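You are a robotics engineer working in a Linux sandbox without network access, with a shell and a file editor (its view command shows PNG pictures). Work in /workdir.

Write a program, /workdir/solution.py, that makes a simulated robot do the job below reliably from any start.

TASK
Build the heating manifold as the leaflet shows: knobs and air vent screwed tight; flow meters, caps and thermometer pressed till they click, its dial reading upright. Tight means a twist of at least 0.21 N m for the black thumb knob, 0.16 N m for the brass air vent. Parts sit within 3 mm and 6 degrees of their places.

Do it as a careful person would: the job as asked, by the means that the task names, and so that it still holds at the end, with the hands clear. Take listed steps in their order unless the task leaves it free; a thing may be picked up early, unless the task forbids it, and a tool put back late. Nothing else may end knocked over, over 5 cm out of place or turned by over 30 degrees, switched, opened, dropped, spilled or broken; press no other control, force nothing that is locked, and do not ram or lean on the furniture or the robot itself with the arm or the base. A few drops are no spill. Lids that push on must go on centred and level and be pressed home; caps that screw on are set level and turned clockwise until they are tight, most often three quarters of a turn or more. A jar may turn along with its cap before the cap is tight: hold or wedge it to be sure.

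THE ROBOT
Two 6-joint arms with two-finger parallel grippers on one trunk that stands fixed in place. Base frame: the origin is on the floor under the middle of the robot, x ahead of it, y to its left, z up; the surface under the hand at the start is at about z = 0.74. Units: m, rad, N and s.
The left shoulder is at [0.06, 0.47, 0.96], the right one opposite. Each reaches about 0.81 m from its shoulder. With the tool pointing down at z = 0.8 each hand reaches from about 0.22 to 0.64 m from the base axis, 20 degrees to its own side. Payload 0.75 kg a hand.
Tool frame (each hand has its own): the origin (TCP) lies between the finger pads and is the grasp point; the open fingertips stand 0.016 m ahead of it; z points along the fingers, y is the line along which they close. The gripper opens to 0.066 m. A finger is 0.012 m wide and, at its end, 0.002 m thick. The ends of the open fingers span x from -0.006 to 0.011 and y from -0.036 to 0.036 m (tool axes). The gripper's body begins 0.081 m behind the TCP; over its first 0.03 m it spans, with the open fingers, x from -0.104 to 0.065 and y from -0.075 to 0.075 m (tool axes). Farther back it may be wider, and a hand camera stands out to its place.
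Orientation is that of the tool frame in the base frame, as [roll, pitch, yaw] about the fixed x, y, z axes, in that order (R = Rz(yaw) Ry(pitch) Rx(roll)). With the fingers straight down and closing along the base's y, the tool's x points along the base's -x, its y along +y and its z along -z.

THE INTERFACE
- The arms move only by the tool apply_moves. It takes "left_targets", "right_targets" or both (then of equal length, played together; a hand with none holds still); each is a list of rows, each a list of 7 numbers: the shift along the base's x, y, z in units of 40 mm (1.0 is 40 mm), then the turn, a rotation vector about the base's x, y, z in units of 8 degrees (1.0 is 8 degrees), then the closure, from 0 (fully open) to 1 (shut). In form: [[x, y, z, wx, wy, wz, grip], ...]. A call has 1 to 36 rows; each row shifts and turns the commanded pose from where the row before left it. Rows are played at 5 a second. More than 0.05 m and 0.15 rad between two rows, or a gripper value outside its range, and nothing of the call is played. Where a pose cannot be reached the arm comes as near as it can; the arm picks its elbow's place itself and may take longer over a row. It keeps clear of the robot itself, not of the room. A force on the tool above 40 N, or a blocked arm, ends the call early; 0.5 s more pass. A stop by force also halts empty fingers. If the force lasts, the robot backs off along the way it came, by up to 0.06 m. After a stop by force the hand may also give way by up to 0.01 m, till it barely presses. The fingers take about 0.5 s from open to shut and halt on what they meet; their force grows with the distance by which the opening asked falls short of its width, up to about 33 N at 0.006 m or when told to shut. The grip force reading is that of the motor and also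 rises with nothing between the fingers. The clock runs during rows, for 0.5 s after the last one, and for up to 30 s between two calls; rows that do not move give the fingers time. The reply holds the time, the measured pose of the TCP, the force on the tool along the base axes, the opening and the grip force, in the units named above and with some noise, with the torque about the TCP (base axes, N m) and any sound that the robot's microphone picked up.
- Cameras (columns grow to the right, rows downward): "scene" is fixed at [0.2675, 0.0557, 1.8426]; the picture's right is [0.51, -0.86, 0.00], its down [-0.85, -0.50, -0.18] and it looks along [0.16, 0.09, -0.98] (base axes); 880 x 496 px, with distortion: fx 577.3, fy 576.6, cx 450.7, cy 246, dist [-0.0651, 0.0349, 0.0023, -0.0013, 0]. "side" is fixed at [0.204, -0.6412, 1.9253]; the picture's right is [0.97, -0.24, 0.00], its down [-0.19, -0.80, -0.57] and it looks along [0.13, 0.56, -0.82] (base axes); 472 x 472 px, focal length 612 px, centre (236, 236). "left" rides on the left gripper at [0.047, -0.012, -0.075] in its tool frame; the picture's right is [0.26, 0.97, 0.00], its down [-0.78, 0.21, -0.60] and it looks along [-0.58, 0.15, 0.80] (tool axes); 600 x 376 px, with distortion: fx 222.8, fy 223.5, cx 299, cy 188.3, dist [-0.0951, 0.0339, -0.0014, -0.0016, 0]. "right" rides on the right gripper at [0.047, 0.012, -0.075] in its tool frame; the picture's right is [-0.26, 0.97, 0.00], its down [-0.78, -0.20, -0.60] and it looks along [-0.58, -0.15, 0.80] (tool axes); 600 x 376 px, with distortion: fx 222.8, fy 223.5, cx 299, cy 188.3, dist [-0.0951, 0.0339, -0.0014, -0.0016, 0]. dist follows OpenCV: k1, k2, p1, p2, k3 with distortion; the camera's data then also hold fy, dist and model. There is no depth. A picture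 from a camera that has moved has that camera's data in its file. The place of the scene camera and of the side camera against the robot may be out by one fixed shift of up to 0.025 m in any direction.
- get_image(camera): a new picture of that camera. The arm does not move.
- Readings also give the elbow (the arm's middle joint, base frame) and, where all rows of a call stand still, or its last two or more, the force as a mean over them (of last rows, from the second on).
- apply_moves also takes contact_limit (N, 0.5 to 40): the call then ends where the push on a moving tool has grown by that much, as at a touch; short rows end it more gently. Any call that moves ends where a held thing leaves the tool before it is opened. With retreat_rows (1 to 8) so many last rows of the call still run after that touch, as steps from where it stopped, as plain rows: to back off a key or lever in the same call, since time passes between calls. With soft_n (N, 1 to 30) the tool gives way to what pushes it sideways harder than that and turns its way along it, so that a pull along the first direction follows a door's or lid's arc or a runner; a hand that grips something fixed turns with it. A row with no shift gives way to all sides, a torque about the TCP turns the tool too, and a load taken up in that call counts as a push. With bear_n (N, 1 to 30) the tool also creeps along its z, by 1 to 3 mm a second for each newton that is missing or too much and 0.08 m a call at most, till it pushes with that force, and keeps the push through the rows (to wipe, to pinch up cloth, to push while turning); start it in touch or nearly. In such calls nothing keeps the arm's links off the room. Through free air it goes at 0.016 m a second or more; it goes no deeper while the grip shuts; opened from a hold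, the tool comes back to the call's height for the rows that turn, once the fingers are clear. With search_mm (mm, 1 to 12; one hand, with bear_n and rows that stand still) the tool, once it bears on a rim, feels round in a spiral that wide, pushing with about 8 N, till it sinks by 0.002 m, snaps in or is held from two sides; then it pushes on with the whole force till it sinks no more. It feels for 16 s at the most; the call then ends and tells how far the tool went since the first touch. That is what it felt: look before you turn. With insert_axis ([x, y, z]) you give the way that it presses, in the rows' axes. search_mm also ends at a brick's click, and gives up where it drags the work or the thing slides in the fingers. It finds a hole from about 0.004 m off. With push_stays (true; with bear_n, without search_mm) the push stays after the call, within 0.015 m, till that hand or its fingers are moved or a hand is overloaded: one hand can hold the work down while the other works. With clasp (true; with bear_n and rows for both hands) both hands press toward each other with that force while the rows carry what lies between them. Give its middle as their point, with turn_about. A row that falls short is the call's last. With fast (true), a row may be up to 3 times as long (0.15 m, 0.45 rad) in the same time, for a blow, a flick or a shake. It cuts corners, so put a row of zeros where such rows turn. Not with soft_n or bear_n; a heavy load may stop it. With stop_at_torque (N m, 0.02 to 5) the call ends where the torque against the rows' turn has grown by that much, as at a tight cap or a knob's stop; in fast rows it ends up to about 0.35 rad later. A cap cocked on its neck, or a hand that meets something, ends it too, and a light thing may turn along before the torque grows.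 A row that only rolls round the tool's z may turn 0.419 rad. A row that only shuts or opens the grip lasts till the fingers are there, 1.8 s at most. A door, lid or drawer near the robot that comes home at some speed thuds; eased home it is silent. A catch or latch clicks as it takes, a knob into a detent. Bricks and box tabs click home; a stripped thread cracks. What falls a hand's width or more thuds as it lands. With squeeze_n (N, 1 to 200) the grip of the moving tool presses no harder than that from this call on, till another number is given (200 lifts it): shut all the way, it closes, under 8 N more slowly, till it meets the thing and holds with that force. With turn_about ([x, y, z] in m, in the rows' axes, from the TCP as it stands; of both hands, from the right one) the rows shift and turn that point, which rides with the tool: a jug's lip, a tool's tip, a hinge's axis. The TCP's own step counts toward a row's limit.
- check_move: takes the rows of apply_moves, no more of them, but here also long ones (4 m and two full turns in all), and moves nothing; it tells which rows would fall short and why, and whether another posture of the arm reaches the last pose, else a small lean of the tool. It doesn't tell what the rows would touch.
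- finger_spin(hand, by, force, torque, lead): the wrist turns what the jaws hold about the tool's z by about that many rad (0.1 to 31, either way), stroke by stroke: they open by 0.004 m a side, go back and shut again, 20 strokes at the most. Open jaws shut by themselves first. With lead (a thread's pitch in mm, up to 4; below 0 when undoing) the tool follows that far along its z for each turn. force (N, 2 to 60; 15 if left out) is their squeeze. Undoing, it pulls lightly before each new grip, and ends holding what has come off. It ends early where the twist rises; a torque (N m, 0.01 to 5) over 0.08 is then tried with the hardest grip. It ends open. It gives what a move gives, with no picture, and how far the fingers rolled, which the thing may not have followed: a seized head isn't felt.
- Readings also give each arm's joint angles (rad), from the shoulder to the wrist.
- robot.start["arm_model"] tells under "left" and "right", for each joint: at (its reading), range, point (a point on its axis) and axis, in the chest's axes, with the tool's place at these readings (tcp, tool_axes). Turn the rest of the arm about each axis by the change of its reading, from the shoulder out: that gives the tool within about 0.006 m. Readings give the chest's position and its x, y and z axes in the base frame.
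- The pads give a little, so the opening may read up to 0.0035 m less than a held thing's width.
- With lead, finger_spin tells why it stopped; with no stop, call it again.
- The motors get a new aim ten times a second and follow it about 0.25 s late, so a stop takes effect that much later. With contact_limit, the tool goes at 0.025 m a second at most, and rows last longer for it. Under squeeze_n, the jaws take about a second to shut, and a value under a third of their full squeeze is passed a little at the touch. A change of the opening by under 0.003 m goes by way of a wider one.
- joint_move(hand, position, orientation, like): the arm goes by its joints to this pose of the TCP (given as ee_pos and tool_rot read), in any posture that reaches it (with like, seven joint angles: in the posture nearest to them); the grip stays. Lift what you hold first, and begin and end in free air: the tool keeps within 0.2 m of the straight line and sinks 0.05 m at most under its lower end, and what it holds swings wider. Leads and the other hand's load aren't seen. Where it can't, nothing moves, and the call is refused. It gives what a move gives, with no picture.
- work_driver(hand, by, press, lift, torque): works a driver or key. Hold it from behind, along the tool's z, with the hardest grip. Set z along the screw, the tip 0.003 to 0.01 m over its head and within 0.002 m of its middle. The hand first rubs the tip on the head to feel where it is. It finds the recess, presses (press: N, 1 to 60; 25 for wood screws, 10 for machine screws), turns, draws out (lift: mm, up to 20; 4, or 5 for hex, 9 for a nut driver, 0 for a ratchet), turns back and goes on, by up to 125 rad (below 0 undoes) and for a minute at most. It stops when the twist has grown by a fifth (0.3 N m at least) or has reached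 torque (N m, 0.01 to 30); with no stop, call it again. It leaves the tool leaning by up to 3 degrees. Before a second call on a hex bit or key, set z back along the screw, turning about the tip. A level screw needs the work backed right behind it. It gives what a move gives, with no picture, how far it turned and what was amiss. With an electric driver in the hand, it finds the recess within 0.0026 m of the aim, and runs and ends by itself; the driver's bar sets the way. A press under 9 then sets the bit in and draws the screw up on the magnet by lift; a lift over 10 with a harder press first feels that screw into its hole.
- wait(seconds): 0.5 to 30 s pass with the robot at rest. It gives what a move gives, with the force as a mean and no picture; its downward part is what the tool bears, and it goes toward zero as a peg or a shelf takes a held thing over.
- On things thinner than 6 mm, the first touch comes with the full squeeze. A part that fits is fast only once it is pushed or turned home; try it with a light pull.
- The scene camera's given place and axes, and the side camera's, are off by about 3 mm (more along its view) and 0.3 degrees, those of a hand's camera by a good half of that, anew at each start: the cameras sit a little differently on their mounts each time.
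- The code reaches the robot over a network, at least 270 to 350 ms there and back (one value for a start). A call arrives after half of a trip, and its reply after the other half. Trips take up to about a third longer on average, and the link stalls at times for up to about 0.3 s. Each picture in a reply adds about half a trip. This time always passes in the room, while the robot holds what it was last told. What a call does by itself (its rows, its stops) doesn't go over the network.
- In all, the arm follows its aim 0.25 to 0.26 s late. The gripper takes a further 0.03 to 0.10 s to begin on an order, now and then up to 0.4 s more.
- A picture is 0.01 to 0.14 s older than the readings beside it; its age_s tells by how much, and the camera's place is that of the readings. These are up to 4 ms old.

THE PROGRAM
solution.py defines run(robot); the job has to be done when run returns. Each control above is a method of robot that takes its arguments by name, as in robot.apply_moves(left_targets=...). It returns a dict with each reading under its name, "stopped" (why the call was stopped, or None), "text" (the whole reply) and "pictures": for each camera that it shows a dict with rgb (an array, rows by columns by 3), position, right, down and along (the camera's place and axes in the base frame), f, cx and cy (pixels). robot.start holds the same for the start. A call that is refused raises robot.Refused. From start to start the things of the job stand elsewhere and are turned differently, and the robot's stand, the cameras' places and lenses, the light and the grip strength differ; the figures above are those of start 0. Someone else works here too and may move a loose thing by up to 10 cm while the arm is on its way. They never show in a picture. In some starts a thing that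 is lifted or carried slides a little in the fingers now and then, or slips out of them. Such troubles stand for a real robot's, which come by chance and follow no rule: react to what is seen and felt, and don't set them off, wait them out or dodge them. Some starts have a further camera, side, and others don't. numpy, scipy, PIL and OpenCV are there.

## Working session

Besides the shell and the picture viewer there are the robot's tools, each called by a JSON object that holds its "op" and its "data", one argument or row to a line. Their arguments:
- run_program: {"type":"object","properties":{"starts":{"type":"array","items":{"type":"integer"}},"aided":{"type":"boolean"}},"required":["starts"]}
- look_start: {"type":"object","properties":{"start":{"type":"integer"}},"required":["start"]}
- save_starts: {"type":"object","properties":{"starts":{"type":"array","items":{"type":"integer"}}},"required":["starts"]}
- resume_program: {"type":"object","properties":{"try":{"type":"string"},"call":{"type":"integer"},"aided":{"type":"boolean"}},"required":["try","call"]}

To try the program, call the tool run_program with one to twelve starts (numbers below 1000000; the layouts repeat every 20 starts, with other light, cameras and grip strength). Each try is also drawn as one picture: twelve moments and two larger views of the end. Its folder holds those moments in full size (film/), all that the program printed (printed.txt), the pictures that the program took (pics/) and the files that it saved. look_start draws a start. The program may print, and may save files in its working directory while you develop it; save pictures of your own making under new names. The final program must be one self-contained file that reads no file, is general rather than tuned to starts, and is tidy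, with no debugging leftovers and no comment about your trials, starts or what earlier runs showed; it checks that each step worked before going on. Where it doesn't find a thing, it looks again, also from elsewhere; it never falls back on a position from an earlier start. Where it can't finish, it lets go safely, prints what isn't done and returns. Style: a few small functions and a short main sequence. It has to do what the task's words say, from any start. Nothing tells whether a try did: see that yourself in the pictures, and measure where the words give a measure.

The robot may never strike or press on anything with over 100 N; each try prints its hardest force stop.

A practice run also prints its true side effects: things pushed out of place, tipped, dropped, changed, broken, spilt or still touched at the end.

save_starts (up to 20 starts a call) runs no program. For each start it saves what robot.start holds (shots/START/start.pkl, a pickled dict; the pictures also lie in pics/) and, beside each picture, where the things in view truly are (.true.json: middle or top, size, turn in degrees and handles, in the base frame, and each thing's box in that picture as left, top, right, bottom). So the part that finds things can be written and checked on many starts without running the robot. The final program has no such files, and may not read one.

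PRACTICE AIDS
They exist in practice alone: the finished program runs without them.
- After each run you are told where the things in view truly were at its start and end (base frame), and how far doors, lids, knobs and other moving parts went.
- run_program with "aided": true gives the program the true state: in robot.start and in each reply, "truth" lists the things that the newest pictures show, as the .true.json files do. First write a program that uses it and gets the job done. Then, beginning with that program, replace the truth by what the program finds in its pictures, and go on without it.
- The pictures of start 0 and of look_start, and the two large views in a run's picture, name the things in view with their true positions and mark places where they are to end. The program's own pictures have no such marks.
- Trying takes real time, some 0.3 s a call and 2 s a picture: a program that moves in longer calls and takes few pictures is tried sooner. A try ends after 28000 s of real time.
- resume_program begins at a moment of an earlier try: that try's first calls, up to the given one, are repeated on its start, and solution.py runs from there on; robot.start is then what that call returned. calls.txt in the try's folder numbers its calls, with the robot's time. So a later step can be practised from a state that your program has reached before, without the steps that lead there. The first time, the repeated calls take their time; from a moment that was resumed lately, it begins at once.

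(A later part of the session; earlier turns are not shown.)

```bash
cd /workdir && cat src/e_world.py
```

```text
# ---------------------------------------------------------------- finding things

# For each kind: the ways it may rest, each with its lean and roll in degrees and the height at which it shows best.
Rest = collections.namedtuple("Rest", "lean height roll", defaults=(0,))
RESTS = {kind: [Rest(*rest) for rest in rests] for kind, rests in {
    "plate": [(0, 14)], "rack": [(0, 18.5)], "supply bar": [(0, 31)], "return bar": [(0, 31)],
    "bridge": [(0, 15.5), (180, 9), (0, 18, 90)], "knob": [(0, 15), (39, 15), (90, 20), (180, 12)],
    "vent": [(0, 42), (90, 15), (180, 36)], "flow meter": [(0, 48), (0, 24), (95, 12), (55, 25)],
    "insert": [(0, 18), (74, 12), (90, 12), (180, 13)], "cap": [(0, 25), (90, 15), (180, 25)],
    "thermometer": [(0, DIAL), (61, 18), (90, 20), (180, 14)],
}.items()}
BASES, BARS = ("plate", "rack"), ("supply bar", "return bar")
SLENDER = ("vent", "flow meter", "insert", "cap")
ROUND = (*SLENDER, "knob", "thermometer")

# Parts whose outline is much the same upside down. Some patches of the top face are plain, those of the underside
# are not: the patches' points, the heights of both faces (mm), and the unevenness that tells them apart.
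SQUARE = np.mgrid[-12:13, -12:13].reshape(2, -1).T
RADII = np.linalg.norm(SQUARE, axis=1)
FACES = {"bridge": ([SQUARE / 2.2 + (end, 0) for end in (-50.5, 50.5)], (15, 7), 0.04),
         "knob": ([SQUARE[(RADII > 5) & (RADII < 12)]], (18.1, 5.3), 0.08),
         "cap": ([SQUARE[RADII < 10.5]], (35.2, 0), 0.08)}


def stencils(canvas, reach):
    """For each colour of a painted model, weights that count it inside the model and against it around."""
    inside = (canvas != NOTHING).astype(np.uint8)
    ring = cv2.dilate(inside, None, iterations=reach) - cv2.dilate(inside, None)
    areas = np.bincount(canvas.ravel(), minlength=NOTHING)[:NOTHING]
    for colour in np.flatnonzero(areas):
        share = np.sqrt(areas[colour]) / np.sqrt(areas).sum()
        yield colour, np.float32(share * ((canvas == colour) / areas[colour] - 0.7 * ring / max(ring.sum(), 1)))


def on_grid(points):
    return (points[..., 1::-1] - GRID[0, 0, ::-1]) / CELL


def wrong_face(view, kind, place):
    """How surely, from 0 to 1, the face that shows is not the one that this pose turns upwards."""
    (patches, heights, limit), flipped, unevenness = FACES[kind], int(place[2, 2] < 0), []
    for patch in patches:
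        points = apply(place, np.insert(patch * MM, 2, heights[flipped] * MM, axis=1))
        if view.sees(points).all():
            logs, slope = view.sample(points[None])[0], np.insert(patch, 2, 1, axis=1)
            unevenness.append(np.sqrt(np.square(logs - slope @ np.linalg.pinv(slope) @ logs).mean(1)).mean())
    return abs(ramp(np.mean(unevenness) / limit, 0.7, 1.3) - flipped) if unevenness else 0


def dial_turn(view, place):
    """The turn of a thermometer's frame that lays its x axis through the top of the dial.

    Six figures stand round the dial, 60 degrees apart; the needle, at room temperature, tells them apart.
    """
    angles, radii = np.meshgrid(np.arange(360) * DEG, np.arange(4, 12.5, 0.5))
    points = np.dstack([radii * np.cos(angles), radii * np.sin(angles), np.full(radii.shape, DIAL)]) * MM
    logs = view.sample(apply(place, points))
    ink, redness = -logs[4:, :, 0].mean(0), (logs[..., 0] - logs[..., 1]).mean(0)
    tops = np.angle(ink @ np.exp(6j * angles[0])) / 6 + np.arange(6) * 60 * DEG
    needle = np.exp(25 * (np.cos(angles[0] - tops[:, None] - 81 * DEG) - 1))
    return pose(turn=(0, 0, tops[(needle @ redness).argmax()]))


class Thing:
    """Something on the bench: its pose, how surely it was seen there, and what it is mounted on, if it is."""

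    def __init__(self, kind, place):
        self.kind, self.place, self.model = kind, place, MODELS[kind]
        self.score, self.base = 0.0, None

    @property
    def middle(self):
        return apply(self.place, self.model.middle)

    @property
    def upright(self):
        return self.place[2, 2] > np.cos(12 * DEG)

    @property
    def heights(self):
        """How high it reaches over each cell of the grid."""
        canvas = np.zeros(GRID.shape[:2], np.float32)
        for _, corners in self.model.posed(self.place):
            fill(canvas, on_grid(corners), corners[:, 2].max() - BENCH)
        return canvas

    def doubt(self, across):
        """Covariance of its pose: small in height and lean if it stands on the bench."""
        stands, lifted = abs(self.place[2, 2]) > np.cos(12 * DEG), apply(self.place, self.model.feet)[:, 2].min() > BENCH + 3 * MM
        height, lean = (across / 1.5, 2.3 * across) if not stands else (6, 2) if lifted else (0.3, 0.3)
        return wobble(self.place, self.model.middle, across, height, lean, 0 if self.kind in ROUND else 0.7 * across)

    def clashes(self, other):
        def inside(a, b):
            return (b.model.depths(apply(inverse(b.place) @ a.place, a.model.core)) < 0).any()
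        return np.linalg.norm(self.middle - other.middle) < 0.3 and (inside(self, other) or inside(other, self))

    def clashes_with(self, others):
        return any(self.clashes(other) for other in others if other.kind not in BASES)

    def colours_in(self, view, place):
        """How well the picture's colours agree with the model's."""
        pixels = view.project(apply(place, self.model.corners))
        low, high = np.clip([pixels.min(0) - 7, pixels.max(0) + 8], [(0, 0), (1, 1)], [view.size - 1, view.size]).astype(int)
        canvas = self.model.paint((high - low)[::-1], lambda points: view.project(points) - low, place)
        materials = view.materials[:, low[1]:high[1], low[0]:high[0]]
        agreement = sum((stencil * materials[colour]).sum() for colour, stencil in stencils(canvas, 5)) / 255
        if self.kind in BARS:
            spots = np.array([[(x, end * y, BAR_HEIGHT) for x in range(-10, 11, 2) for end in (1, -1)] for y in (104, 111)])
            logs = view.sample(apply(place, spots * MM))
            redness = np.mean((logs[0] - logs[1]) @ (1, 0, -1))
            agreement += 0.3 * np.tanh(5 * redness) * (1 if self.kind == "supply bar" else -1)
        if self.kind in FACES and abs(place[2, 2]) > 0.9:
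            agreement -= 0.7 * wrong_face(view, self.kind, place)
        return agreement

    def examine(self, views, doubt):
        """Fits the model in the views that show it best; each one narrows down the pose for the next."""
        core = apply(self.place, self.model.core[::7])
        worth = np.array([view.sharpness(core).mean() * view.sees(core).mean() ** 2 for view in views])
        if self.kind in SLENDER:
            sights = unit(np.array([view.camera[:3, 3] for view in views]) - self.middle)
            worth *= 0.1 + ramp(np.linalg.norm(np.cross(sights, self.place[:3, 2]), axis=1), 0.2, 0.55)
        noise, marks, self.score = spread(1.5, 1.5, 0.4, 0.3), [], 0.0
        for index in np.argsort(-worth)[:4]:
            if worth[index] < 0.12 * worth.max() + 1e-3 or marks and max(marks)[0] < 0.16 + 0.08 * len(marks):
                break
            fit = Fit(views[index], self.model, self.place, doubt + noise)
            marks.append((fit.score, self.colours_in(views[index], fit.place), np.sqrt(worth[index])))
            if fit.score > 0.35:
                self.place = nudged(self.place, doubt @ np.linalg.solve(doubt + noise, difference(fit.place, self.place)))
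                weight = fit.information @ np.linalg.inv(np.eye(6) + noise @ fit.information)
                doubt = doubt @ np.linalg.inv(np.eye(6) + weight @ doubt)
        if marks:
            marks = np.array(marks)
            edges, colours = np.average(marks[:, :2], 0, marks[:, 2])
            self.score = edges * (0.5 + 0.7 * colours)
        if self.kind == "thermometer" and self.score > 0.3 and self.place[2, 2] > 0.3:
            view = views[worth.argmax()]
            self.place = self.place @ dial_turn(view, Fit(view, self.model, self.place, noise).place)
        return self


def resting(model, lean, yaw, roll=0):
    """The pose of a model that rests on the plane z = 0 with its middle over the origin."""
    place = pose(turn=(0, 0, yaw)) @ pose(turn=(roll * DEG, lean * DEG, 0))
    place[:3, 3] = -np.r_[apply(place, model.middle)[:2], apply(place, model.feet)[:, 2].min()]
    return place


def layer(views, height, colours):
    """How much each of these colours shows at this height over the bench, as a mean over the views."""
    points, size = level(height), GRID.shape[1::-1]
    totals, weights = {colour: 0 for colour in colours}, 1e-4
    for view in views:
        weight = np.float32(view.sharpness(points.reshape(-1, 3))).reshape(points.shape[:2])
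        weight, pixels = cv2.resize(cv2.erode(weight, None), size), cv2.resize(np.float32(view.project(points)), size)
        weights += weight
        for colour in colours:
            totals[colour] += weight * cv2.remap(view.materials[colour], pixels, None, cv2.INTER_LINEAR)
    return {colour: total / weights / 255 for colour, total in totals.items()}


def surroundings(view, plate):
    """The cells of large pale things that are not of the job, and how high the leaflets and the wall stand."""
    grey = layer([view], 0, [GREY])[GREY]
    pale = cv2.morphologyEx(np.uint8((grey > 0.62) & (plate.heights == 0)), cv2.MORPH_CLOSE, None, iterations=4)
    foreign = cv2.dilate(cv2.erode(pale, None, iterations=20), None, iterations=22) > 0
    leaflets = np.logical_and.accumulate(foreign[::-1])[::-1]
    wall = np.logical_or.accumulate((np.median(grey, axis=0) > 0.2) & (GRID[0, :, 1] > 0.55))
    return foreign | wall, np.float32(2 * CELL * np.cumsum(leaflets, axis=0) + wall)


def proposals(views, kind, rest, unlikely):
    """Things of this kind that may rest on the bench, the likeliest first."""
    model, size = MODELS[kind], np.ptp(MODELS[kind].corners, axis=0).max()
    stride = 2 if size > 0.2 else 1
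    colours = {colour: cv2.resize(shown, None, fx=1 / stride, fy=1 / stride, interpolation=cv2.INTER_AREA)
               for colour, shown in layer(views, rest.height, set(model.colour)).items()}
    cells = cv2.resize(GRID, None, fx=1 / stride, fy=1 / stride, interpolation=cv2.INTER_AREA)
    count, half = 1 if kind in ROUND and rest.lean in (0, 180) else int(12 + 240 * size), int(0.6 * size / CELL / stride) + 6
    places = [resting(model, rest.lean, yaw, rest.roll) for yaw in np.arange(count) * 2 * np.pi / count]
    best, which = np.zeros(cells.shape[:2], np.float32), np.zeros(cells.shape[:2], int)
    for index, place in enumerate(places):
        canvas = model.paint((2 * half + 1,) * 2, lambda points: points[:, 1::-1] / CELL / stride + half, place,
                             rest.height * MM if count == 1 else np.inf)
        score = sum(cv2.filter2D(colours[colour], -1, stencil) for colour, stencil in stencils(canvas, 4 // stride))
        which[score > best], best = index, np.maximum(best, score)
    peaks = np.argwhere((best > 0.12) & (best == cv2.dilate(best, None, iterations=4 // stride)))
    best[np.broadcast_to(unlikely, GRID.shape[:2])[::stride, ::stride]] *= 0.4
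    for i, j in peaks[np.argsort(-best[tuple(peaks.T)])]:
        yield Thing(kind, pose((*cells[i, j], BENCH)) @ places[which[i, j]])


def candidates(views, kind, count, known, foreign, spare):
    """The likeliest things of this kind that rest flat beside the known ones."""
    floor = np.max([thing.heights for thing in known if thing.kind in BASES] + [0 * GRID[..., 0]], axis=0)
    unlikely = np.any([thing.heights > 0 for thing in known if thing.kind != "rack"] + [foreign], axis=0)
    for rest in RESTS[kind]:
        free = (thing for thing in proposals(views, kind, rest, unlikely) if not thing.clashes_with(known))
        for thing in itertools.islice(free, count + spare * (1 if rest.lean or rest.roll else 3)):
            cells, up = thing.heights > 0, thing.place[2, :3]
            thing.place = raised(thing.place, 0.6 * np.percentile(floor[cells], 50 if kind in ROUND else 90))
            thing.examine(views, thing.doubt(3.5))
            precarious = ramp(np.linalg.norm(thing.place[2, :3] - up), 15 * DEG, 40 * DEG)
            thing.score *= (1 - 0.3 * unlikely[cells].mean()) * (1 if thing.upright else 0.93) * (1 - 0.2 * precarious)
            yield thing


def strays(views, kind, count, known, foreign):
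    """The likeliest things of this kind that have tumbled onto the known ones or lean against something."""
    floor = np.max([thing.heights for thing in known], axis=0) / MM
    low, high = cv2.erode(floor, None, iterations=2), cv2.dilate(floor, None, iterations=12)
    attitudes = [(lean, 0) for lean in (0, 55, 90, 125, 180)] if kind in ROUND else [rest[::2] for rest in RESTS[kind]]
    for (lean, roll), height in itertools.product(attitudes, range(20, 90, 15)):
        unlikely = foreign | (low > height - 5) | (high < height - 25)
        for thing in itertools.islice(proposals(views, kind, Rest(lean, height, roll), unlikely), count + 3):
            thing.place = raised(thing.place, BENCH + height * MM - thing.middle[2])
            if thing.examine(views, wobble(thing.place, thing.model.middle, 4, 6, 12, 3 * (kind not in ROUND))).score > 0.3:
                thing.examine(views, thing.doubt(2.5))
            thing.score *= 0.85 * (1 - 0.3 * foreign[thing.heights > 0].mean())
            if not thing.clashes_with(known):
                yield thing


def find(views, wanted, known, foreign, hints=()):
    """As many of the wanted kinds as the views show, beside the known things; hints tell where to look first."""
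    hints, found = [thing.examine(views, thing.doubt(2.5)) for thing in hints], []

    def missing(kind):
        return wanted.count(kind) - sum(thing.kind == kind for thing in found)

    def admit(things, least):
        for thing in sorted(things, key=lambda thing: -thing.score):
            if thing.score > least and missing(thing.kind) and not thing.clashes_with(found):
                found.append(thing)

    admit(hints, 0.55)
    for hint in hints:
        hint.score *= 0.85
    for stage in (BASES, BARS, ("bridge",), ROUND):
        seen = [hint for hint in hints if hint.kind in stage]
        for search, options, least in ((candidates, [3], 0.42), (candidates, [25], 0.42), (strays, [], 0.3)):
            seen += [thing for kind in filter(missing, stage)
                     for thing in search(views, kind, missing(kind), known + found, foreign, *options)]
            admit(seen, least)
    return found
```

```bash
cd /workdir && cat src/d_arm.py src/g_skills.py
```

```text
# ---------------------------------------------------------------- arms

UPPER_ARM, FOREARM, WRIST_TO_TOOL, ELBOW_CRANK = 0.30586, 0.3, 0.19974, 0.196
JOINT_RANGES = np.array([(-3, -1.8, 0.3, -3, 0.1, -3.02), (3, 1.2, 3, 3, 2.12, 3.02)])
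FULL_OPENING, SHOULDER_STRENGTH, BAR_WEIGHT = 66, 14.2, 6.0
GIVE = np.array([4, 4.5, 4, 4, 4, 4]) * 1e-3
FRICTION, TOUCH = 3, 6.5


def about(axis, angles):
    """Rotation matrices about the x (0), y (1) or z (2) axis."""
    matrix = np.zeros(np.shape(angles) + (3, 3))
    i, j = (axis + 1) % 3, (axis + 2) % 3
    matrix[..., axis, axis] = 1
    matrix[..., i, i] = matrix[..., j, j] = np.cos(angles)
    matrix[..., j, i], matrix[..., i, j] = np.sin(angles), -np.sin(angles)
    return matrix


def camera_of(picture):
    axes = np.column_stack([picture["right"], picture["down"], picture["along"]])
    return pose(picture["position"], Rotation.from_matrix(axes).as_rotvec())


class Linkage:
    """An arm's kinematics, with the errors of its joint readings as far as they have been learned."""

    def __init__(self, start, name):
        geometry = start["arm_model"][name]
        self.side = np.sign(geometry["axis"][0][2])
        self.shoulder = np.add(start["chest position"], geometry["point"][1])
        self.errors, self.payload = np.zeros(15), 0.0
        self.doubt = np.diag(np.square([1 * DEG] * 3 + [2 * DEG] * 3 + [0.25 * DEG] * 6 + [0.015, 0.015, 0.001]))

    def chain(self, joints):
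        """Tool poses, joint axes and points on these axes."""
        waist, shoulder, elbow, twist, pitch, roll = np.moveaxis(joints, -1, 0)
        base = about(2, self.side * waist)
        forearm = base @ about(1, shoulder + elbow)
        wrist = forearm @ about(2, self.side * twist)
        tool = np.zeros(waist.shape + (4, 4))
        tool[..., :3, :3] = wrist @ about(1, pitch) @ about(2, self.side * roll)
        middle = self.shoulder + UPPER_ARM * (base @ about(1, shoulder + ELBOW_CRANK))[..., 2]
        end = middle + FOREARM * forearm[..., 2]
        tool[..., :3, 3], tool[..., 3, 3] = end + WRIST_TO_TOOL * tool[..., :3, 2], 1
        axes = [self.side * base[..., 2], base[..., 1], base[..., 1], self.side * forearm[..., 2], wrist[..., 1],
                self.side * tool[..., :3, 2]]
        return tool, np.stack(axes, -2), np.stack(np.broadcast_arrays(self.shoulder, self.shoulder, middle, end, end, end), -2)

    def unchain(self, tools):
        """Joint angles for tool poses; the elbow is straight where the pose is too far."""
        x, y, z = np.moveaxis(tools[..., :3, 3] - WRIST_TO_TOOL * tools[..., :3, 2] - self.shoulder, -1, 0)
        cosine = (x * x + y * y + z * z - UPPER_ARM ** 2 - FOREARM ** 2) / (2 * UPPER_ARM * FOREARM)
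        heading, bend = np.arctan2(y, x), np.arccos(np.clip(cosine, -1, 1))
        upper = np.arctan2(np.hypot(x, y), z) - np.arctan2(FOREARM * np.sin(bend), UPPER_ARM + FOREARM * np.cos(bend))
        hand = about(1, -upper - bend) @ about(2, -heading) @ tools[..., :3, :3]
        return np.stack([self.side * heading, upper - ELBOW_CRANK, bend + ELBOW_CRANK,
                         self.side * np.arctan2(hand[..., 1, 2], hand[..., 0, 2]), np.arccos(np.clip(hand[..., 2, 2], -1, 1)),
                         self.side * np.arctan2(hand[..., 2, 1], -hand[..., 2, 0])], -1)

    def loads(self, joints, payload=None):
        """Rough torques of the weight of the arm and its payload on the joints."""
        tool, axes, points = self.chain(joints)
        hand = (tool[..., :3, 3] - 0.11 * tool[..., :3, 2] - 0.012 * tool[..., :3, 0])[..., None, :]
        moment = 9 * (hand - points) + 8 * (points[..., 3:4, :] - points)
        moment += (payload or self.payload) * (tool[..., None, :3, 3] - points)
        moment[..., :2, :] += 8 * (points[..., 2:3, :] - self.shoulder)
        return np.cross(axes, moment)[..., 2] * -1

    def give(self, joints):
        """How far each joint yields to a newton that pushes the tool up."""
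        tool, axes, points = self.chain(joints)
        return GIVE * np.cross(axes, tool[:3, 3] - points)[:, 2]

    def with_shoulder(self, joints, shoulder):
        """Joint angles that put the tool on the same point with the shoulder at this angle; the hand tilts instead."""
        goal, joints = self.chain(joints)[0][:3, 3], np.r_[joints[0], shoulder, joints[2:]]
        for _ in range(3):
            tool, axes, points = self.chain(joints)
            joints[::2] += np.linalg.solve(np.cross(axes, tool[:3, 3] - points)[::2].T, goal - tool[:3, 3])
        return joints

    def influence(self, joints):
        """How the joints' true angles depend on the first twelve errors: offsets, sag and play."""
        loads = self.loads(joints)[..., None, :]
        every = np.broadcast_to(np.eye(6), loads.shape[:-2] + (6, 6))
        return np.concatenate([every, (every * loads)[..., 1:5], (every * np.tanh(loads / 0.05))[..., 3:5]], -1)

    def tool_at(self, joints):
        tools = self.chain(joints + self.influence(joints) @ self.errors[:12])[0]
        tools[..., :3, 3] += self.errors[12:]
        return tools

    def joints_for(self, tools):
        tools = np.array(tools)
        tools[..., :3, 3] -= self.errors[12:]
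        joints = self.unchain(tools)
        return joints - self.influence(joints - self.errors[:6]) @ self.errors[:12]

    def sensitivity(self, joints, point):
        """The step of a point that rides with the tool, per unit of each error."""
        _, axes, points = self.chain(joints)
        return np.c_[np.r_[np.cross(axes, point - self.errors[12:] - points).T, axes.T] @ self.influence(joints), np.eye(6, 3)]

    def play(self, joints, point):
        """Covariance of such a point's step from what no calibration removes."""
        slopes = self.sensitivity(joints, point)[:, :6] * [0.08, 0.1, 0.1, 0.15, 0.2, 0.15] * DEG
        return slopes @ slopes.T + spread(0.2, 0.2, 0.05, 0.05)

    def vagueness(self, joints, point):
        """Covariance of the step by which a fixed thing at this point may seem to be off."""
        slopes = self.sensitivity(joints, point)
        return slopes @ self.doubt @ slopes.T + self.play(joints, point)

    def learn(self, joints, truth, fit):
        """Kalman update from a fit of something whose pose is known."""
        slopes = -self.sensitivity(joints, truth[:3, 3])
        weight = fit.information @ np.linalg.inv(np.eye(6) + self.play(joints, truth[:3, 3]) @ fit.information)
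        self.doubt = np.linalg.inv(np.linalg.inv(self.doubt) + slopes.T @ weight @ slopes)
        self.errors = self.errors + self.doubt @ slopes.T @ weight @ difference(fit.place, truth)


def eased(count):
    """Shares of the way after each of so many rows, starting and ending gently."""
    share = np.arange(1, count + 1) / count
    return 0.35 * share + 0.65 * share * share * (3 - 2 * share)


def straight(start, goal, pace=0.025):
    """Tool poses, one a row, on the straight way to the goal."""
    step = difference(goal, start)
    count = int(max(np.linalg.norm(step[:3]) / pace, np.linalg.norm(step[3:]) / (3.5 * pace))) + 1
    return np.array([nudged(start, step * share) for share in eased(count)])


def swing(start, goal):
    """Joint angles, one set a row, on the straight way through joint space."""
    count = int(np.max(np.abs(goal - start) / [0.055, 0.055, 0.07, 0.11, 0.11, 0.11])) + 1
    return start + np.outer(eased(count), goal - start)


class Arm(Linkage):
    """Moves one arm and looks through its camera."""

    def __init__(self, robot, name):
        super().__init__(robot.start, name)
        self.robot, self.name = robot, name
        self.slack, self.gap, self.clicked = 0.0, FULL_OPENING, False
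        self.move, self.held, self.mishaps = None, None, []
        self.note(robot.start)
        picture = robot.start["pictures"][name]
        self.lens = self.mount = inverse(self.chain(self.joints)[0]) @ camera_of(picture)
        self.lens_doubt = spread(1.7, 1.7, 0.15, 0.15)
        self.find_fingers(picture)

    def note(self, reply):
        self.clicked |= "snap" in reply.get("text", "")
        turn = Rotation.from_euler("xyz", reply[self.name + "_tool_rot"]).as_rotvec()
        self.joints = self.unchain(pose(reply[self.name + "_ee_pos"], turn))
        self.opening, self.push = reply[self.name + "_gripper_width"] / MM, reply[self.name + "_ft_force"][2]
        return reply

    @property
    def tool(self):
        return self.tool_at(self.joints)

    @property
    def holds(self):
        return bool(self.move) and abs(self.opening - self.move.width) < 4.5

    def find_fingers(self, picture):
        """Learns how the camera sits on the gripper from a picture of the open fingers."""
        fit = Fit(View(picture, self.lens), finger_model(FULL_OPENING), np.eye(4), self.lens_doubt)
        if fit.score > 0.25:
            self.lens = inverse(fit.place) @ self.lens
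            self.lens_doubt = np.linalg.inv(np.linalg.inv(self.lens_doubt) + 0.1 * fit.information)

    def look(self):
        picture = self.robot.get_image(camera=self.name)["pictures"][self.name]
        self.joints = self.unchain(camera_of(picture) @ inverse(self.mount))
        return self.view(picture, self.joints)

    def view(self, picture, joints):
        """A picture, seen from where the camera is now believed to have been."""
        tool = self.tool_at(joints)
        return View(picture, tool @ self.lens, [(finger_model(round(self.opening), True), tool)])

    def play_rows(self, steps, **options):
        """Plays the steps; tells whether a limit on the torque ended them. Any other stop is trouble."""
        closure = float(np.clip(1 - self.gap / FULL_OPENING, 0, 1))
        rows = [[*map(float, step[:3] / 0.04), *map(float, step[3:] / (8 * DEG)), closure] for step in steps]
        for first in range(0, len(rows), 36):
            stop = self.note(self.robot.apply_moves(**{self.name + "_targets": rows[first:first + 36]}, **options))["stopped"]
            if stop:
                self.slack = 0.0
                if "torque grew" in stop:
                    return True
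                raise Trouble(stop)
        return False

    def follow(self, path, still=1, **options):
        """Runs through joint angles, one set a row, leading the shoulder by what its friction holds back.

        Far out, the shoulder is too weak to rise with a bar in the hand; there the other joints stand in for it.
        """
        aims = [self.joints]
        for aim in path:
            highest = aims[-1][1] - 0.07 * (abs(self.loads(aims[-1])[1]) < SHOULDER_STRENGTH)
            aims.append(np.clip(self.with_shoulder(aim, highest) if self.payload and aim[1] < highest else aim, *JOINT_RANGES))
        aims = np.array(aims)
        for aim, turn, load in zip(aims, np.diff(aims[:, 1], prepend=aims[0, 1]), np.abs(self.loads(aims)[:, 1])):
            band = 0.001 + 0.0015 * load
            self.slack = np.clip(self.slack + 3 * turn, -band, band)
            aim[1] += self.slack
        tools = self.chain(aims)[0]
        steps = []
        for start, end in zip(tools, tools[1:]):
            step = difference(end, start)
            count = int(max(np.linalg.norm(step[:3]) / 0.049, np.linalg.norm(step[3:]) / 0.148)) + 1
            steps += [step / count] * count
        return self.play_rows(steps + [np.zeros(6)] * still, **options)

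    def slide(self, goal, pace=0.025, **options):
        """Moves the tool straight to the goal."""
        return self.follow(self.joints_for(straight(self.tool, goal, pace)), **options)

    def miss(self, goal, point):
        """The step that a point, given in the tool's frame, still lacks."""
        return lever(goal[:3, :3] @ point) @ difference(goal, self.tool)

    def creep(self, goal, point, pace=0.01, **options):
        """Brings the point to its place, never upwards. The wrist, which has least friction, makes up small misses."""
        tool, miss = self.tool, self.miss(goal, point)
        reach = tool[:3, :3] @ (point + (0, 0, WRIST_TO_TOOL))
        sweep = lever(reach)[:3, 3:]
        turn = np.r_[np.linalg.solve(sweep[:2, :2], miss[:2] - sweep[:2, 2] * miss[5]), miss[5]]
        if np.linalg.norm(turn - miss[3:]) > 1.3 * DEG:
            return self.slide(raised(goal, -max(miss[2], 0)), pace, **options)
        step = lever(tool[:3, 2] * WRIST_TO_TOOL) @ np.r_[0, 0, min(miss[2] - sweep[2] @ turn, 0), turn]
        return self.slide(nudged(tool, step), pace, **options)

    def ease(self, rise=0.0):
        """Takes back the push on what the tool rests on."""
        self.follow([self.joints_for(raised(self.tool, rise)) + self.give(self.joints) * max(self.push - FRICTION, 0)], still=2)

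    def settle(self, goal, point, across=0.6, upward=2.5, tries=6):
        """Creeps to the goal until the point lies within so many millimetres of its place.

        From too low it comes down anew; where it touches something it stays just above that.
        """
        for attempt in range(tries + 1):
            if self.push > TOUCH:
                goal = raised(goal, MM - min(self.miss(goal, point)[2], 0))
                self.ease(MM)
            miss = self.miss(goal, point)
            if np.hypot(*miss[:2]) < across * MM and abs(miss[2]) < upward * MM and np.linalg.norm(miss[3:]) < 1.6 * DEG:
                return True
            if attempt < tries and miss[2] > upward * MM:
                self.slide(raised(goal, 0.035), still=2)
                self.slide(raised(goal, 0.012), 0.015)
                self.creep(raised(goal, min(0.7 * miss[2], 0.007)), point)
            elif attempt < tries:
                self.creep(goal, point)
        return False

    def set_fingers(self, gap, **options):
        self.gap = gap
        self.play_rows([np.zeros(6)], **options)


# ---------------------------------------------------------------- the bench and the way over it

# Where each hand looks from to see the whole bench: x, y (mm), heading, tilt. The first two show the plate.
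TOURS = {
    "right": [(380, -50, 50, 15), (440, -90, 85, 15), (570, -150, 0, 20), (450, -350, 90, 20), (410, -250, 120, -10),
              (250, -250, 90, -10), (210, -100, 0, -10)],
    "left": [(380, 220, -40, 15), (470, 230, -90, 20), (530, 100, -30, 20), (530, 350, 30, -10), (490, 400, 60, -10),
             (530, 400, 30, 5), (290, 350, -30, -10), (250, 350, 0, 5), (210, 250, 0, 5)],
}
TOUR_HEIGHT, PLATFORM_EDGE, PLATFORM_HEIGHT = 910, 0.18, 0.094
OPEN_AIR = Ground(np.full(GRID.shape[:2], 0.125, np.float32))


def within_reach(arm, tool):
    while arm.joints_for(tool)[2] < 0.5:
        tool = nudged(tool, np.r_[0.005 * unit(arm.shoulder - apply(tool, (0, 0, -WRIST_TO_TOOL))), 0, 0, 0])
    return tool


def travel(arm, goal, ground, load=()):
    """Rises, swings over at the lowest height that clears everything, and comes down on the goal."""
    start, routes = arm.tool, []
    points = np.vstack([hand_points(20, round(arm.opening)), hand_points(20, round(arm.gap)), *load])
    for rise in np.arange(0.025, 0.2, 0.02):
< truncated lines 297-353 >
...          if thing.base and thing.base is not base and thing not in (base, *but)]
        return view

    def overview(self):
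        """A picture from above with both arms out of the way. The first one also places the plate."""
        for arm in self.arms:
            park(arm)
        picture = self.robot.get_image(camera="scene")["pictures"]["scene"]
        if not self.plate:
            view, model = View(picture, camera_of(picture)), MODELS["plate"]
            guesses = itertools.islice(proposals([view], "plate", RESTS["plate"][0], False), 6)
            fit = max((Fit(view, model, guess.place @ turn, spread(5, 12, 0.3, 2)) for guess in guesses for turn in turns((0, 180))),
                      key=lambda fit: fit.score - 0.1 * (fit.place[0, 0] < 0), default=None)
            if not fit or fit.score < 0.35:
                raise Trouble("no base plate in sight")
            self.camera_lift = BENCH - fit.place[2, 3]
            self.plate = Thing("plate", pose((*fit.place[:2, 3], BENCH), (0, 0, yaw_of(fit.place))))
            self.fixed.append(self.plate)
            self.foreign, self.scenery = surroundings(View(picture, raised(view.camera, self.camera_lift)), self.plate)
        return View(picture, raised(camera_of(picture), self.camera_lift))

    def tour(self, arm, aside):
        """Pictures of the whole bench from one hand, so far aside of its usual spots; those that show the plate calibrate the arm."""
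        shots, model, place = [], self.assembly(self.plate), self.plate.place
        arm.gap = FULL_OPENING
        for x, y, heading, tilt in TOURS[arm.name]:
            travel(arm, within_reach(arm, grasp((x + aside[0], y + aside[1], TOUR_HEIGHT), heading, tilt)), OPEN_AIR)
            picture = arm.look().picture
            arm.find_fingers(picture)
            shots.append((picture, arm.joints))
            fit = Fit(self.in_view(arm.view(*shots[-1]), self.plate), model, place, arm.vagueness(arm.joints, place[:3, 3]))
            if fit.score > 0.4 and fit.share > 0.25:
                arm.learn(arm.joints, place, fit)
        park(arm)
        return [arm.view(*shot) for shot in shots]

    def survey(self, index):
        """Finds the parts of this step and of the later ones, each time from other spots."""
        aside = next(self.asides)
        views = [self.overview()] + [view for arm in self.arms for view in self.tour(arm, aside)] + self.glimpses
        platform = GRID[:, 0, 0] < PLATFORM_EDGE + np.mean([arm.errors[12] for arm in self.arms])
        self.scenery[platform], self.foreign[platform] = PLATFORM_HEIGHT, True
        wanted = [step.kind for step in STEPS[index:]] + ["rack"] * (not self.thing("rack"))
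        found = find([self.in_view(view) for view in views], wanted, self.fixed, self.foreign, self.loose)
        self.fixed += [thing for thing in found if thing.kind == "rack"]
        self.loose, self.glimpses = [thing for thing in found if thing.kind != "rack"], []


# ---------------------------------------------------------------- looking closely

def sight(bench, arm, thing, place, across):
    """Where the hand's camera sees a loose part that should be near this place."""
    view = bench.in_view(arm.look())
    doubt = Thing(thing.kind, place).doubt(across / 2) + spread(across, across / 2, 0.3, 0.3 * (thing.kind not in ROUND))
    shifts = (0, 0.042, -0.042) if thing.kind in BARS else (0,)
    fits = [Fit(view, thing.model, place @ pose((0, shift, 0)), doubt) for shift in shifts]
    if fits[0].score < max(0.26, *(fit.score - 0.02 for fit in fits)):
        bench.glimpses.append(view)
        raise Trouble(f"the {thing.kind} is not where it was")
    return fits[0].place


def check_hold(arm, shift=0.4, turn=0.25):
    """Learns from a picture how the part sits in the hand; returns the view.

    The part is taken to have moved by about so many millimetres and degrees, unless the picture clearly shows that it slid.
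    """
    view, thing, tool = arm.look(), arm.move.thing, arm.tool
    carry = lever(tool[:3, :3] @ (arm.held[:3, 3] - PAD)) @ np.kron(np.eye(2), tool[:3, :3])
    turn, fits = 2.5 if arm.payload else turn, []
    for handicap, shifts, angles in ((0, (shift, shift / 2, shift), (turn,) * 3), (0.13, (3, 0.7, 3), (1.5, 7, 1.5)), (0.2, (6, 2, 6), (6, 12, 6))):
        doubt = np.diag(np.square(np.r_[np.multiply(shifts, MM), np.multiply(angles, DEG)]))
        fit = Fit(view, thing.model, tool @ arm.held, carry @ doubt @ carry.T)
        fits.append((fit.score - handicap, fit))
    score, fit = max(fits, key=lambda pair: pair[0])
    if score < 0.18:
        raise Trouble(f"the {thing.kind} does not sit well in the hand")
    arm.held = inverse(tool) @ fit.place @ (dial_turn(view, fit.place) if thing.kind == "thermometer" and arm.move.direct else np.eye(4))
    view.occluders.append((thing.model, fit.place))
    return view


def site_in(view, bench, arm, step):
    """Where this view shows the place of the step's part, or None if it does not show it well."""
    base = bench.thing(step.base)
    doubt = arm.vagueness(arm.joints, base.place[:3, 3]) + spread(1.2, 1.8, 0.3, 0.2)
    fit = Fit(bench.in_view(view, base), bench.assembly(base), base.place, doubt)
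    miss = difference(fit.place, base.place)
    if fit.score > 0.3 and miss @ np.linalg.solve(doubt, miss) < 25:
        return fit.place @ pose(np.array(step.seat) * MM)


def check_seat(bench, arm, thing, step):
    """Makes sure that the part sits in its place, if need be from farther off, and counts it as mounted."""
    goal, (across, lean, yaw) = bench.goal(step), (0.7, 2, 0) if thing.kind in ROUND else (2, 1, 1.5)
    for _ in range(3):
        view = arm.look()
        view.occluders.append((thing.model, goal))
        seen = site_in(view, bench, arm, step)
        seen = goal if seen is None else seen
        view = bench.in_view(arm.view(view.picture, arm.joints))
        fit = Fit(view, thing.model, raised(seen, 2 * MM), spread(across, 4, lean, yaw))
        miss, empty = difference(fit.place, seen), thing.kind == "insert" and Fit(view, OPEN_PORT, seen, spread(0.5, 0.5, 0.1, 0)).score
        if fit.score > max(0.28, empty) and abs(miss[2]) < 3.5 * MM and np.hypot(*miss[:2]) < 4 * MM and np.linalg.norm(miss[3:]) < 7 * DEG:
            return bench.count_in(thing, step, miss * ON_THE_LEVEL * (thing.kind not in ROUND))
        arm.slide(within_reach(arm, raised(arm.tool, 0.02)), still=2)
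    raise Trouble(f"the {thing.kind} does not sit in its place")


# ---------------------------------------------------------------- handling

def roomy_gap(ground, tool, width):
    """How wide the fingers may open at this pose."""
    wide = min(width + 24, FULL_OPENING)
    return wide if ground.crowding(tool[None], hand_points(width, wide))[0] < 1 else width + GAP


def approach(bench, arm, thing, grip, gap):
    """Brings the open fingers round the part; returns the part's pose as this hand sees it."""
    for other in bench.arms:
        if other is not arm:
            park(other)
    arm.gap = gap
    travel(arm, raised(thing.place @ grip, 0.055), bench.ground())
    place = sight(bench, arm, thing, thing.place, 4)
    for height in (0.038, 0.012):
        arm.creep(raised(place @ grip, height), PAD)
    place = sight(bench, arm, thing, place, 1.5)
    arm.settle(place @ grip, PAD, across=0.9)
    return place


def shut(arm, kind, width):
    arm.set_fingers(0, squeeze_n=12 if kind == "bridge" else 200)
    if abs(arm.opening - width) > 4.5:
        raise Trouble(f"the fingers missed the {kind}")


def pick(bench, move):
    """Lifts the part."""
    arm, thing = move.arm, move.thing
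    place = approach(bench, arm, thing, move.grip, roomy_gap(bench.ground([thing]), thing.place @ move.grip, move.width))
    shut(arm, thing.kind, move.width)
    arm.move, arm.held, arm.payload = move, inverse(arm.tool) @ place, BAR_WEIGHT * (thing.kind in BARS)
    arm.slide(within_reach(arm, raised(arm.tool, 0.05)), 0.012, still=2)
    if not arm.holds:
        raise Trouble(f"the {thing.kind} slipped")
    check_hold(arm, 1.5, 0.5 if thing.upright else 3)


def let_go(arm, gap):
    """Opens the fingers and draws them up and away."""
    arm.set_fingers(gap, squeeze_n=200)
    arm.move, arm.payload = None, 0.0
    arm.slide(within_reach(arm, raised(arm.tool, 0.045)), 0.012)


def carry(bench, arm, place):
    """Takes the part over the place; a heavy one a little short of it, because the arm mends a miss best outwards."""
    thing, short = arm.move.thing, 1.7 * MM * arm.payload * unit(arm.shoulder - place[:3, 3]) * (1, 1, 0)
    travel(arm, pose(short) @ place @ inverse(arm.held), bench.ground([thing]), [apply(arm.held, thing.model.points[::5])])


def lower(arm, place, height):
    """Lowers the part to so many millimetres above the place; tells how high above it the part then is."""
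    arm.creep(raised(place, height * MM) @ inverse(arm.held), arm.held[:3, 3], 0.005, still=2)
    return difference(arm.tool @ arm.held, place)[2] / MM


def touch_down(arm, place, heights):
    """Lowers the part through these heights above the place till something bears it."""
    for height in heights:
        lower(arm, place, height)
        if arm.push > TOUCH:
            return arm.ease()


def lay_flat(arm, thing):
    """Lowers a bridge that stands slanted on its end onto its feet; it turns between the pads while the hand rights itself."""
    tool, foot = arm.tool, pose(min(apply(thing.place, thing.model.corners), key=lambda corner: corner[2]))
    fall = unit(np.cross(thing.place[:3, 2], (0, 0, 1))) * np.arccos(thing.place[2, 2])
    righting, pads = np.cross((0, 0, 1), tool[:3, 2]), apply(tool, PAD)

    def tipped(share):
        return foot @ pose(turn=share * fall) @ inverse(foot)
    tools = [pose(apply(tipped(0.9 * share), pads), 0.7 * share ** 2 * righting) @ pose(-pads) @ tool for share in eased(12)]
    arm.follow(arm.joints_for([raised(tool, -5 * MM) for tool in [tool, *tools]]), still=2)
    thing.place = tipped(1) @ thing.place


def set_down(bench, arm, place):
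    """Puts the part on the bench."""
    thing, width = arm.move.thing, arm.move.width
    carry(bench, arm, raised(place, 0.035))
    with contextlib.suppress(Trouble):
        check_hold(arm)
    arm.settle(raised(place, 0.012) @ inverse(arm.held), arm.held[:3, 3], across=2)
    touch_down(arm, place, range(4, -16, -3))
    thing.place = nudged(place, difference(arm.tool @ arm.held, place) * ON_THE_LEVEL)
    if thing.kind == "bridge" and abs(thing.place[2, 2]) < 0.5 and abs(arm.held[1, 1]) > 0.9:
        lay_flat(arm, thing)
    arm.set_fingers(width + 3)
    let_go(arm, roomy_gap(bench.ground([thing]), arm.tool, width))
    bench.visits.append(place)
    if thing.upright:
        thing.place = nudged(thing.place, difference(sight(bench, arm, thing, thing.place, 2.5), thing.place) * ON_THE_LEVEL)


def put_down_here(arm):
    """Lowers the part onto whatever lies below it."""
    thing = arm.move.thing
    thing.place = arm.tool @ arm.held
    touch_down(arm, thing.place, range(-6, -200, -6))
    thing.place = arm.tool @ arm.held


def offer(bench, arm, step, turn):
    """Brings the part just over its mate, by pictures that show both; returns its place as this hand sees it."""
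    place = bench.goal(step) @ turn
    for height in (22, 13):
        lower(arm, place, step.mouth + height)
        seen = site_in(check_hold(arm), bench, arm, step)
        place = place if seen is None else seen @ turn
    return place


def press(arm):
    """Presses down harder and harder; tells whether it clicked. Each joint is led by what it gives, so the hand keeps its line."""
    start = arm.joints
    last = rest = arm.chain(start)[0]
    with contextlib.suppress(Trouble):
        for force in (8, 14, 20, 26):
            if not arm.clicked:
                aim = arm.chain(start - arm.give(start) * force)[0]
                arm.play_rows([difference(aim, last) / 3] * 3 + [np.zeros(6)] * 2)
                last = aim
        arm.play_rows([difference(rest, last) / 3] * 3)
    return arm.clicked


def insert(bench, arm, step, turn):
    """Lowers the part onto its mate and presses it home if it clicks; failing that, looks again and tries a little to the side."""
    arm.clicked = False
    carry(bench, arm, raised(bench.goal(step) @ turn, (step.mouth + 40) * MM))
    for shift in [(0, 0), (0, 0), (0, 2), (0, -2), (2, 0), (-2, 0)]:
        place = nudged(offer(bench, arm, step, turn), np.r_[shift, 0, 0, 0, 0] * MM)
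        arm.settle(raised(place, (step.mouth + 7) * MM) @ inverse(arm.held), arm.held[:3, 3], upward=3.5)
        lower(arm, place, step.mouth + 2)
        entered = lower(arm, place, step.mouth - 7) < step.mouth - 2.5 and lower(arm, place, step.rest) < step.within
        if (arm.clicked or entered and press(arm)) if step.kind in CLICKING else entered:
            return
        arm.slide(within_reach(arm, raised(arm.tool, 0.05)), 0.012, still=2)
        check_hold(arm, 1, 0.7)
    raise Trouble(f"the {step.kind} does not go in")


def swivel(arm, angle, rise=0.0, **options):
    """Turns the hand about the upright through its pads; tells whether the torque stopped it."""
    pads, shares = pose(apply(arm.tool, PAD)), eased(int(abs(angle) / 8) + 1)
    tools = [pads @ pose((0, 0, rise * share), (0, 0, angle * share * DEG)) @ inverse(pads) @ arm.tool for share in shares]
    return arm.follow(arm.joints_for(tools), **options)


def screw(bench, thing):
    """Turns the part clockwise, stroke by stroke, till two strokes running meet the torque; returns the arm."""
    (point, width, *_), stops = HOLDS[thing.kind][0], 0
    arm, tilt, heading, stroke = best_stroke(bench, thing)
    thing.place, grip = pose(thing.place[:3, 3]), grasp(point, heading, tilt)
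    place = approach(bench, arm, thing, grip, width + 14)
    for _ in range(3600 // stroke + 8):
        arm.settle(place @ grip, PAD, across=1.5, upward=3.5, tries=3)
        if abs(arm.miss(place @ grip, PAD)[2]) > 5 * MM:
            continue
        shut(arm, thing.kind, width)
        height = arm.tool[2, 3]
        stopped = swivel(arm, -stroke, -3 * MM, still=2, stop_at_torque=TORQUES[thing.kind])
        turn = (30 - yaw_of(arm.tool @ inverse(grip)) / DEG) % 360 - 30
        stops = stops + 1 if stopped and (not stops or turn < 25) else 0
        if stops == 2:
            swivel(arm, -10, still=2)
            let_go(arm, width + 14)
            return arm
        if arm.tool[2, 3] > height + 3 * MM:
            arm.slide(raised(arm.tool, height - arm.tool[2, 3]), still=2)
        arm.set_fingers(width + 14)
        swivel(arm, turn, (place @ grip)[2, 3] + 3 * MM - arm.tool[2, 3])
        fit = Fit(bench.in_view(arm.look()), thing.model, place, spread(1.5, 1, 0.3, 0))
        if fit.score < 0.23:
            raise Trouble(f"the {thing.kind} is off its thread")
        place = pose(fit.place[:3, 3])
    raise Trouble(f"the {thing.kind} does not get tight")
```

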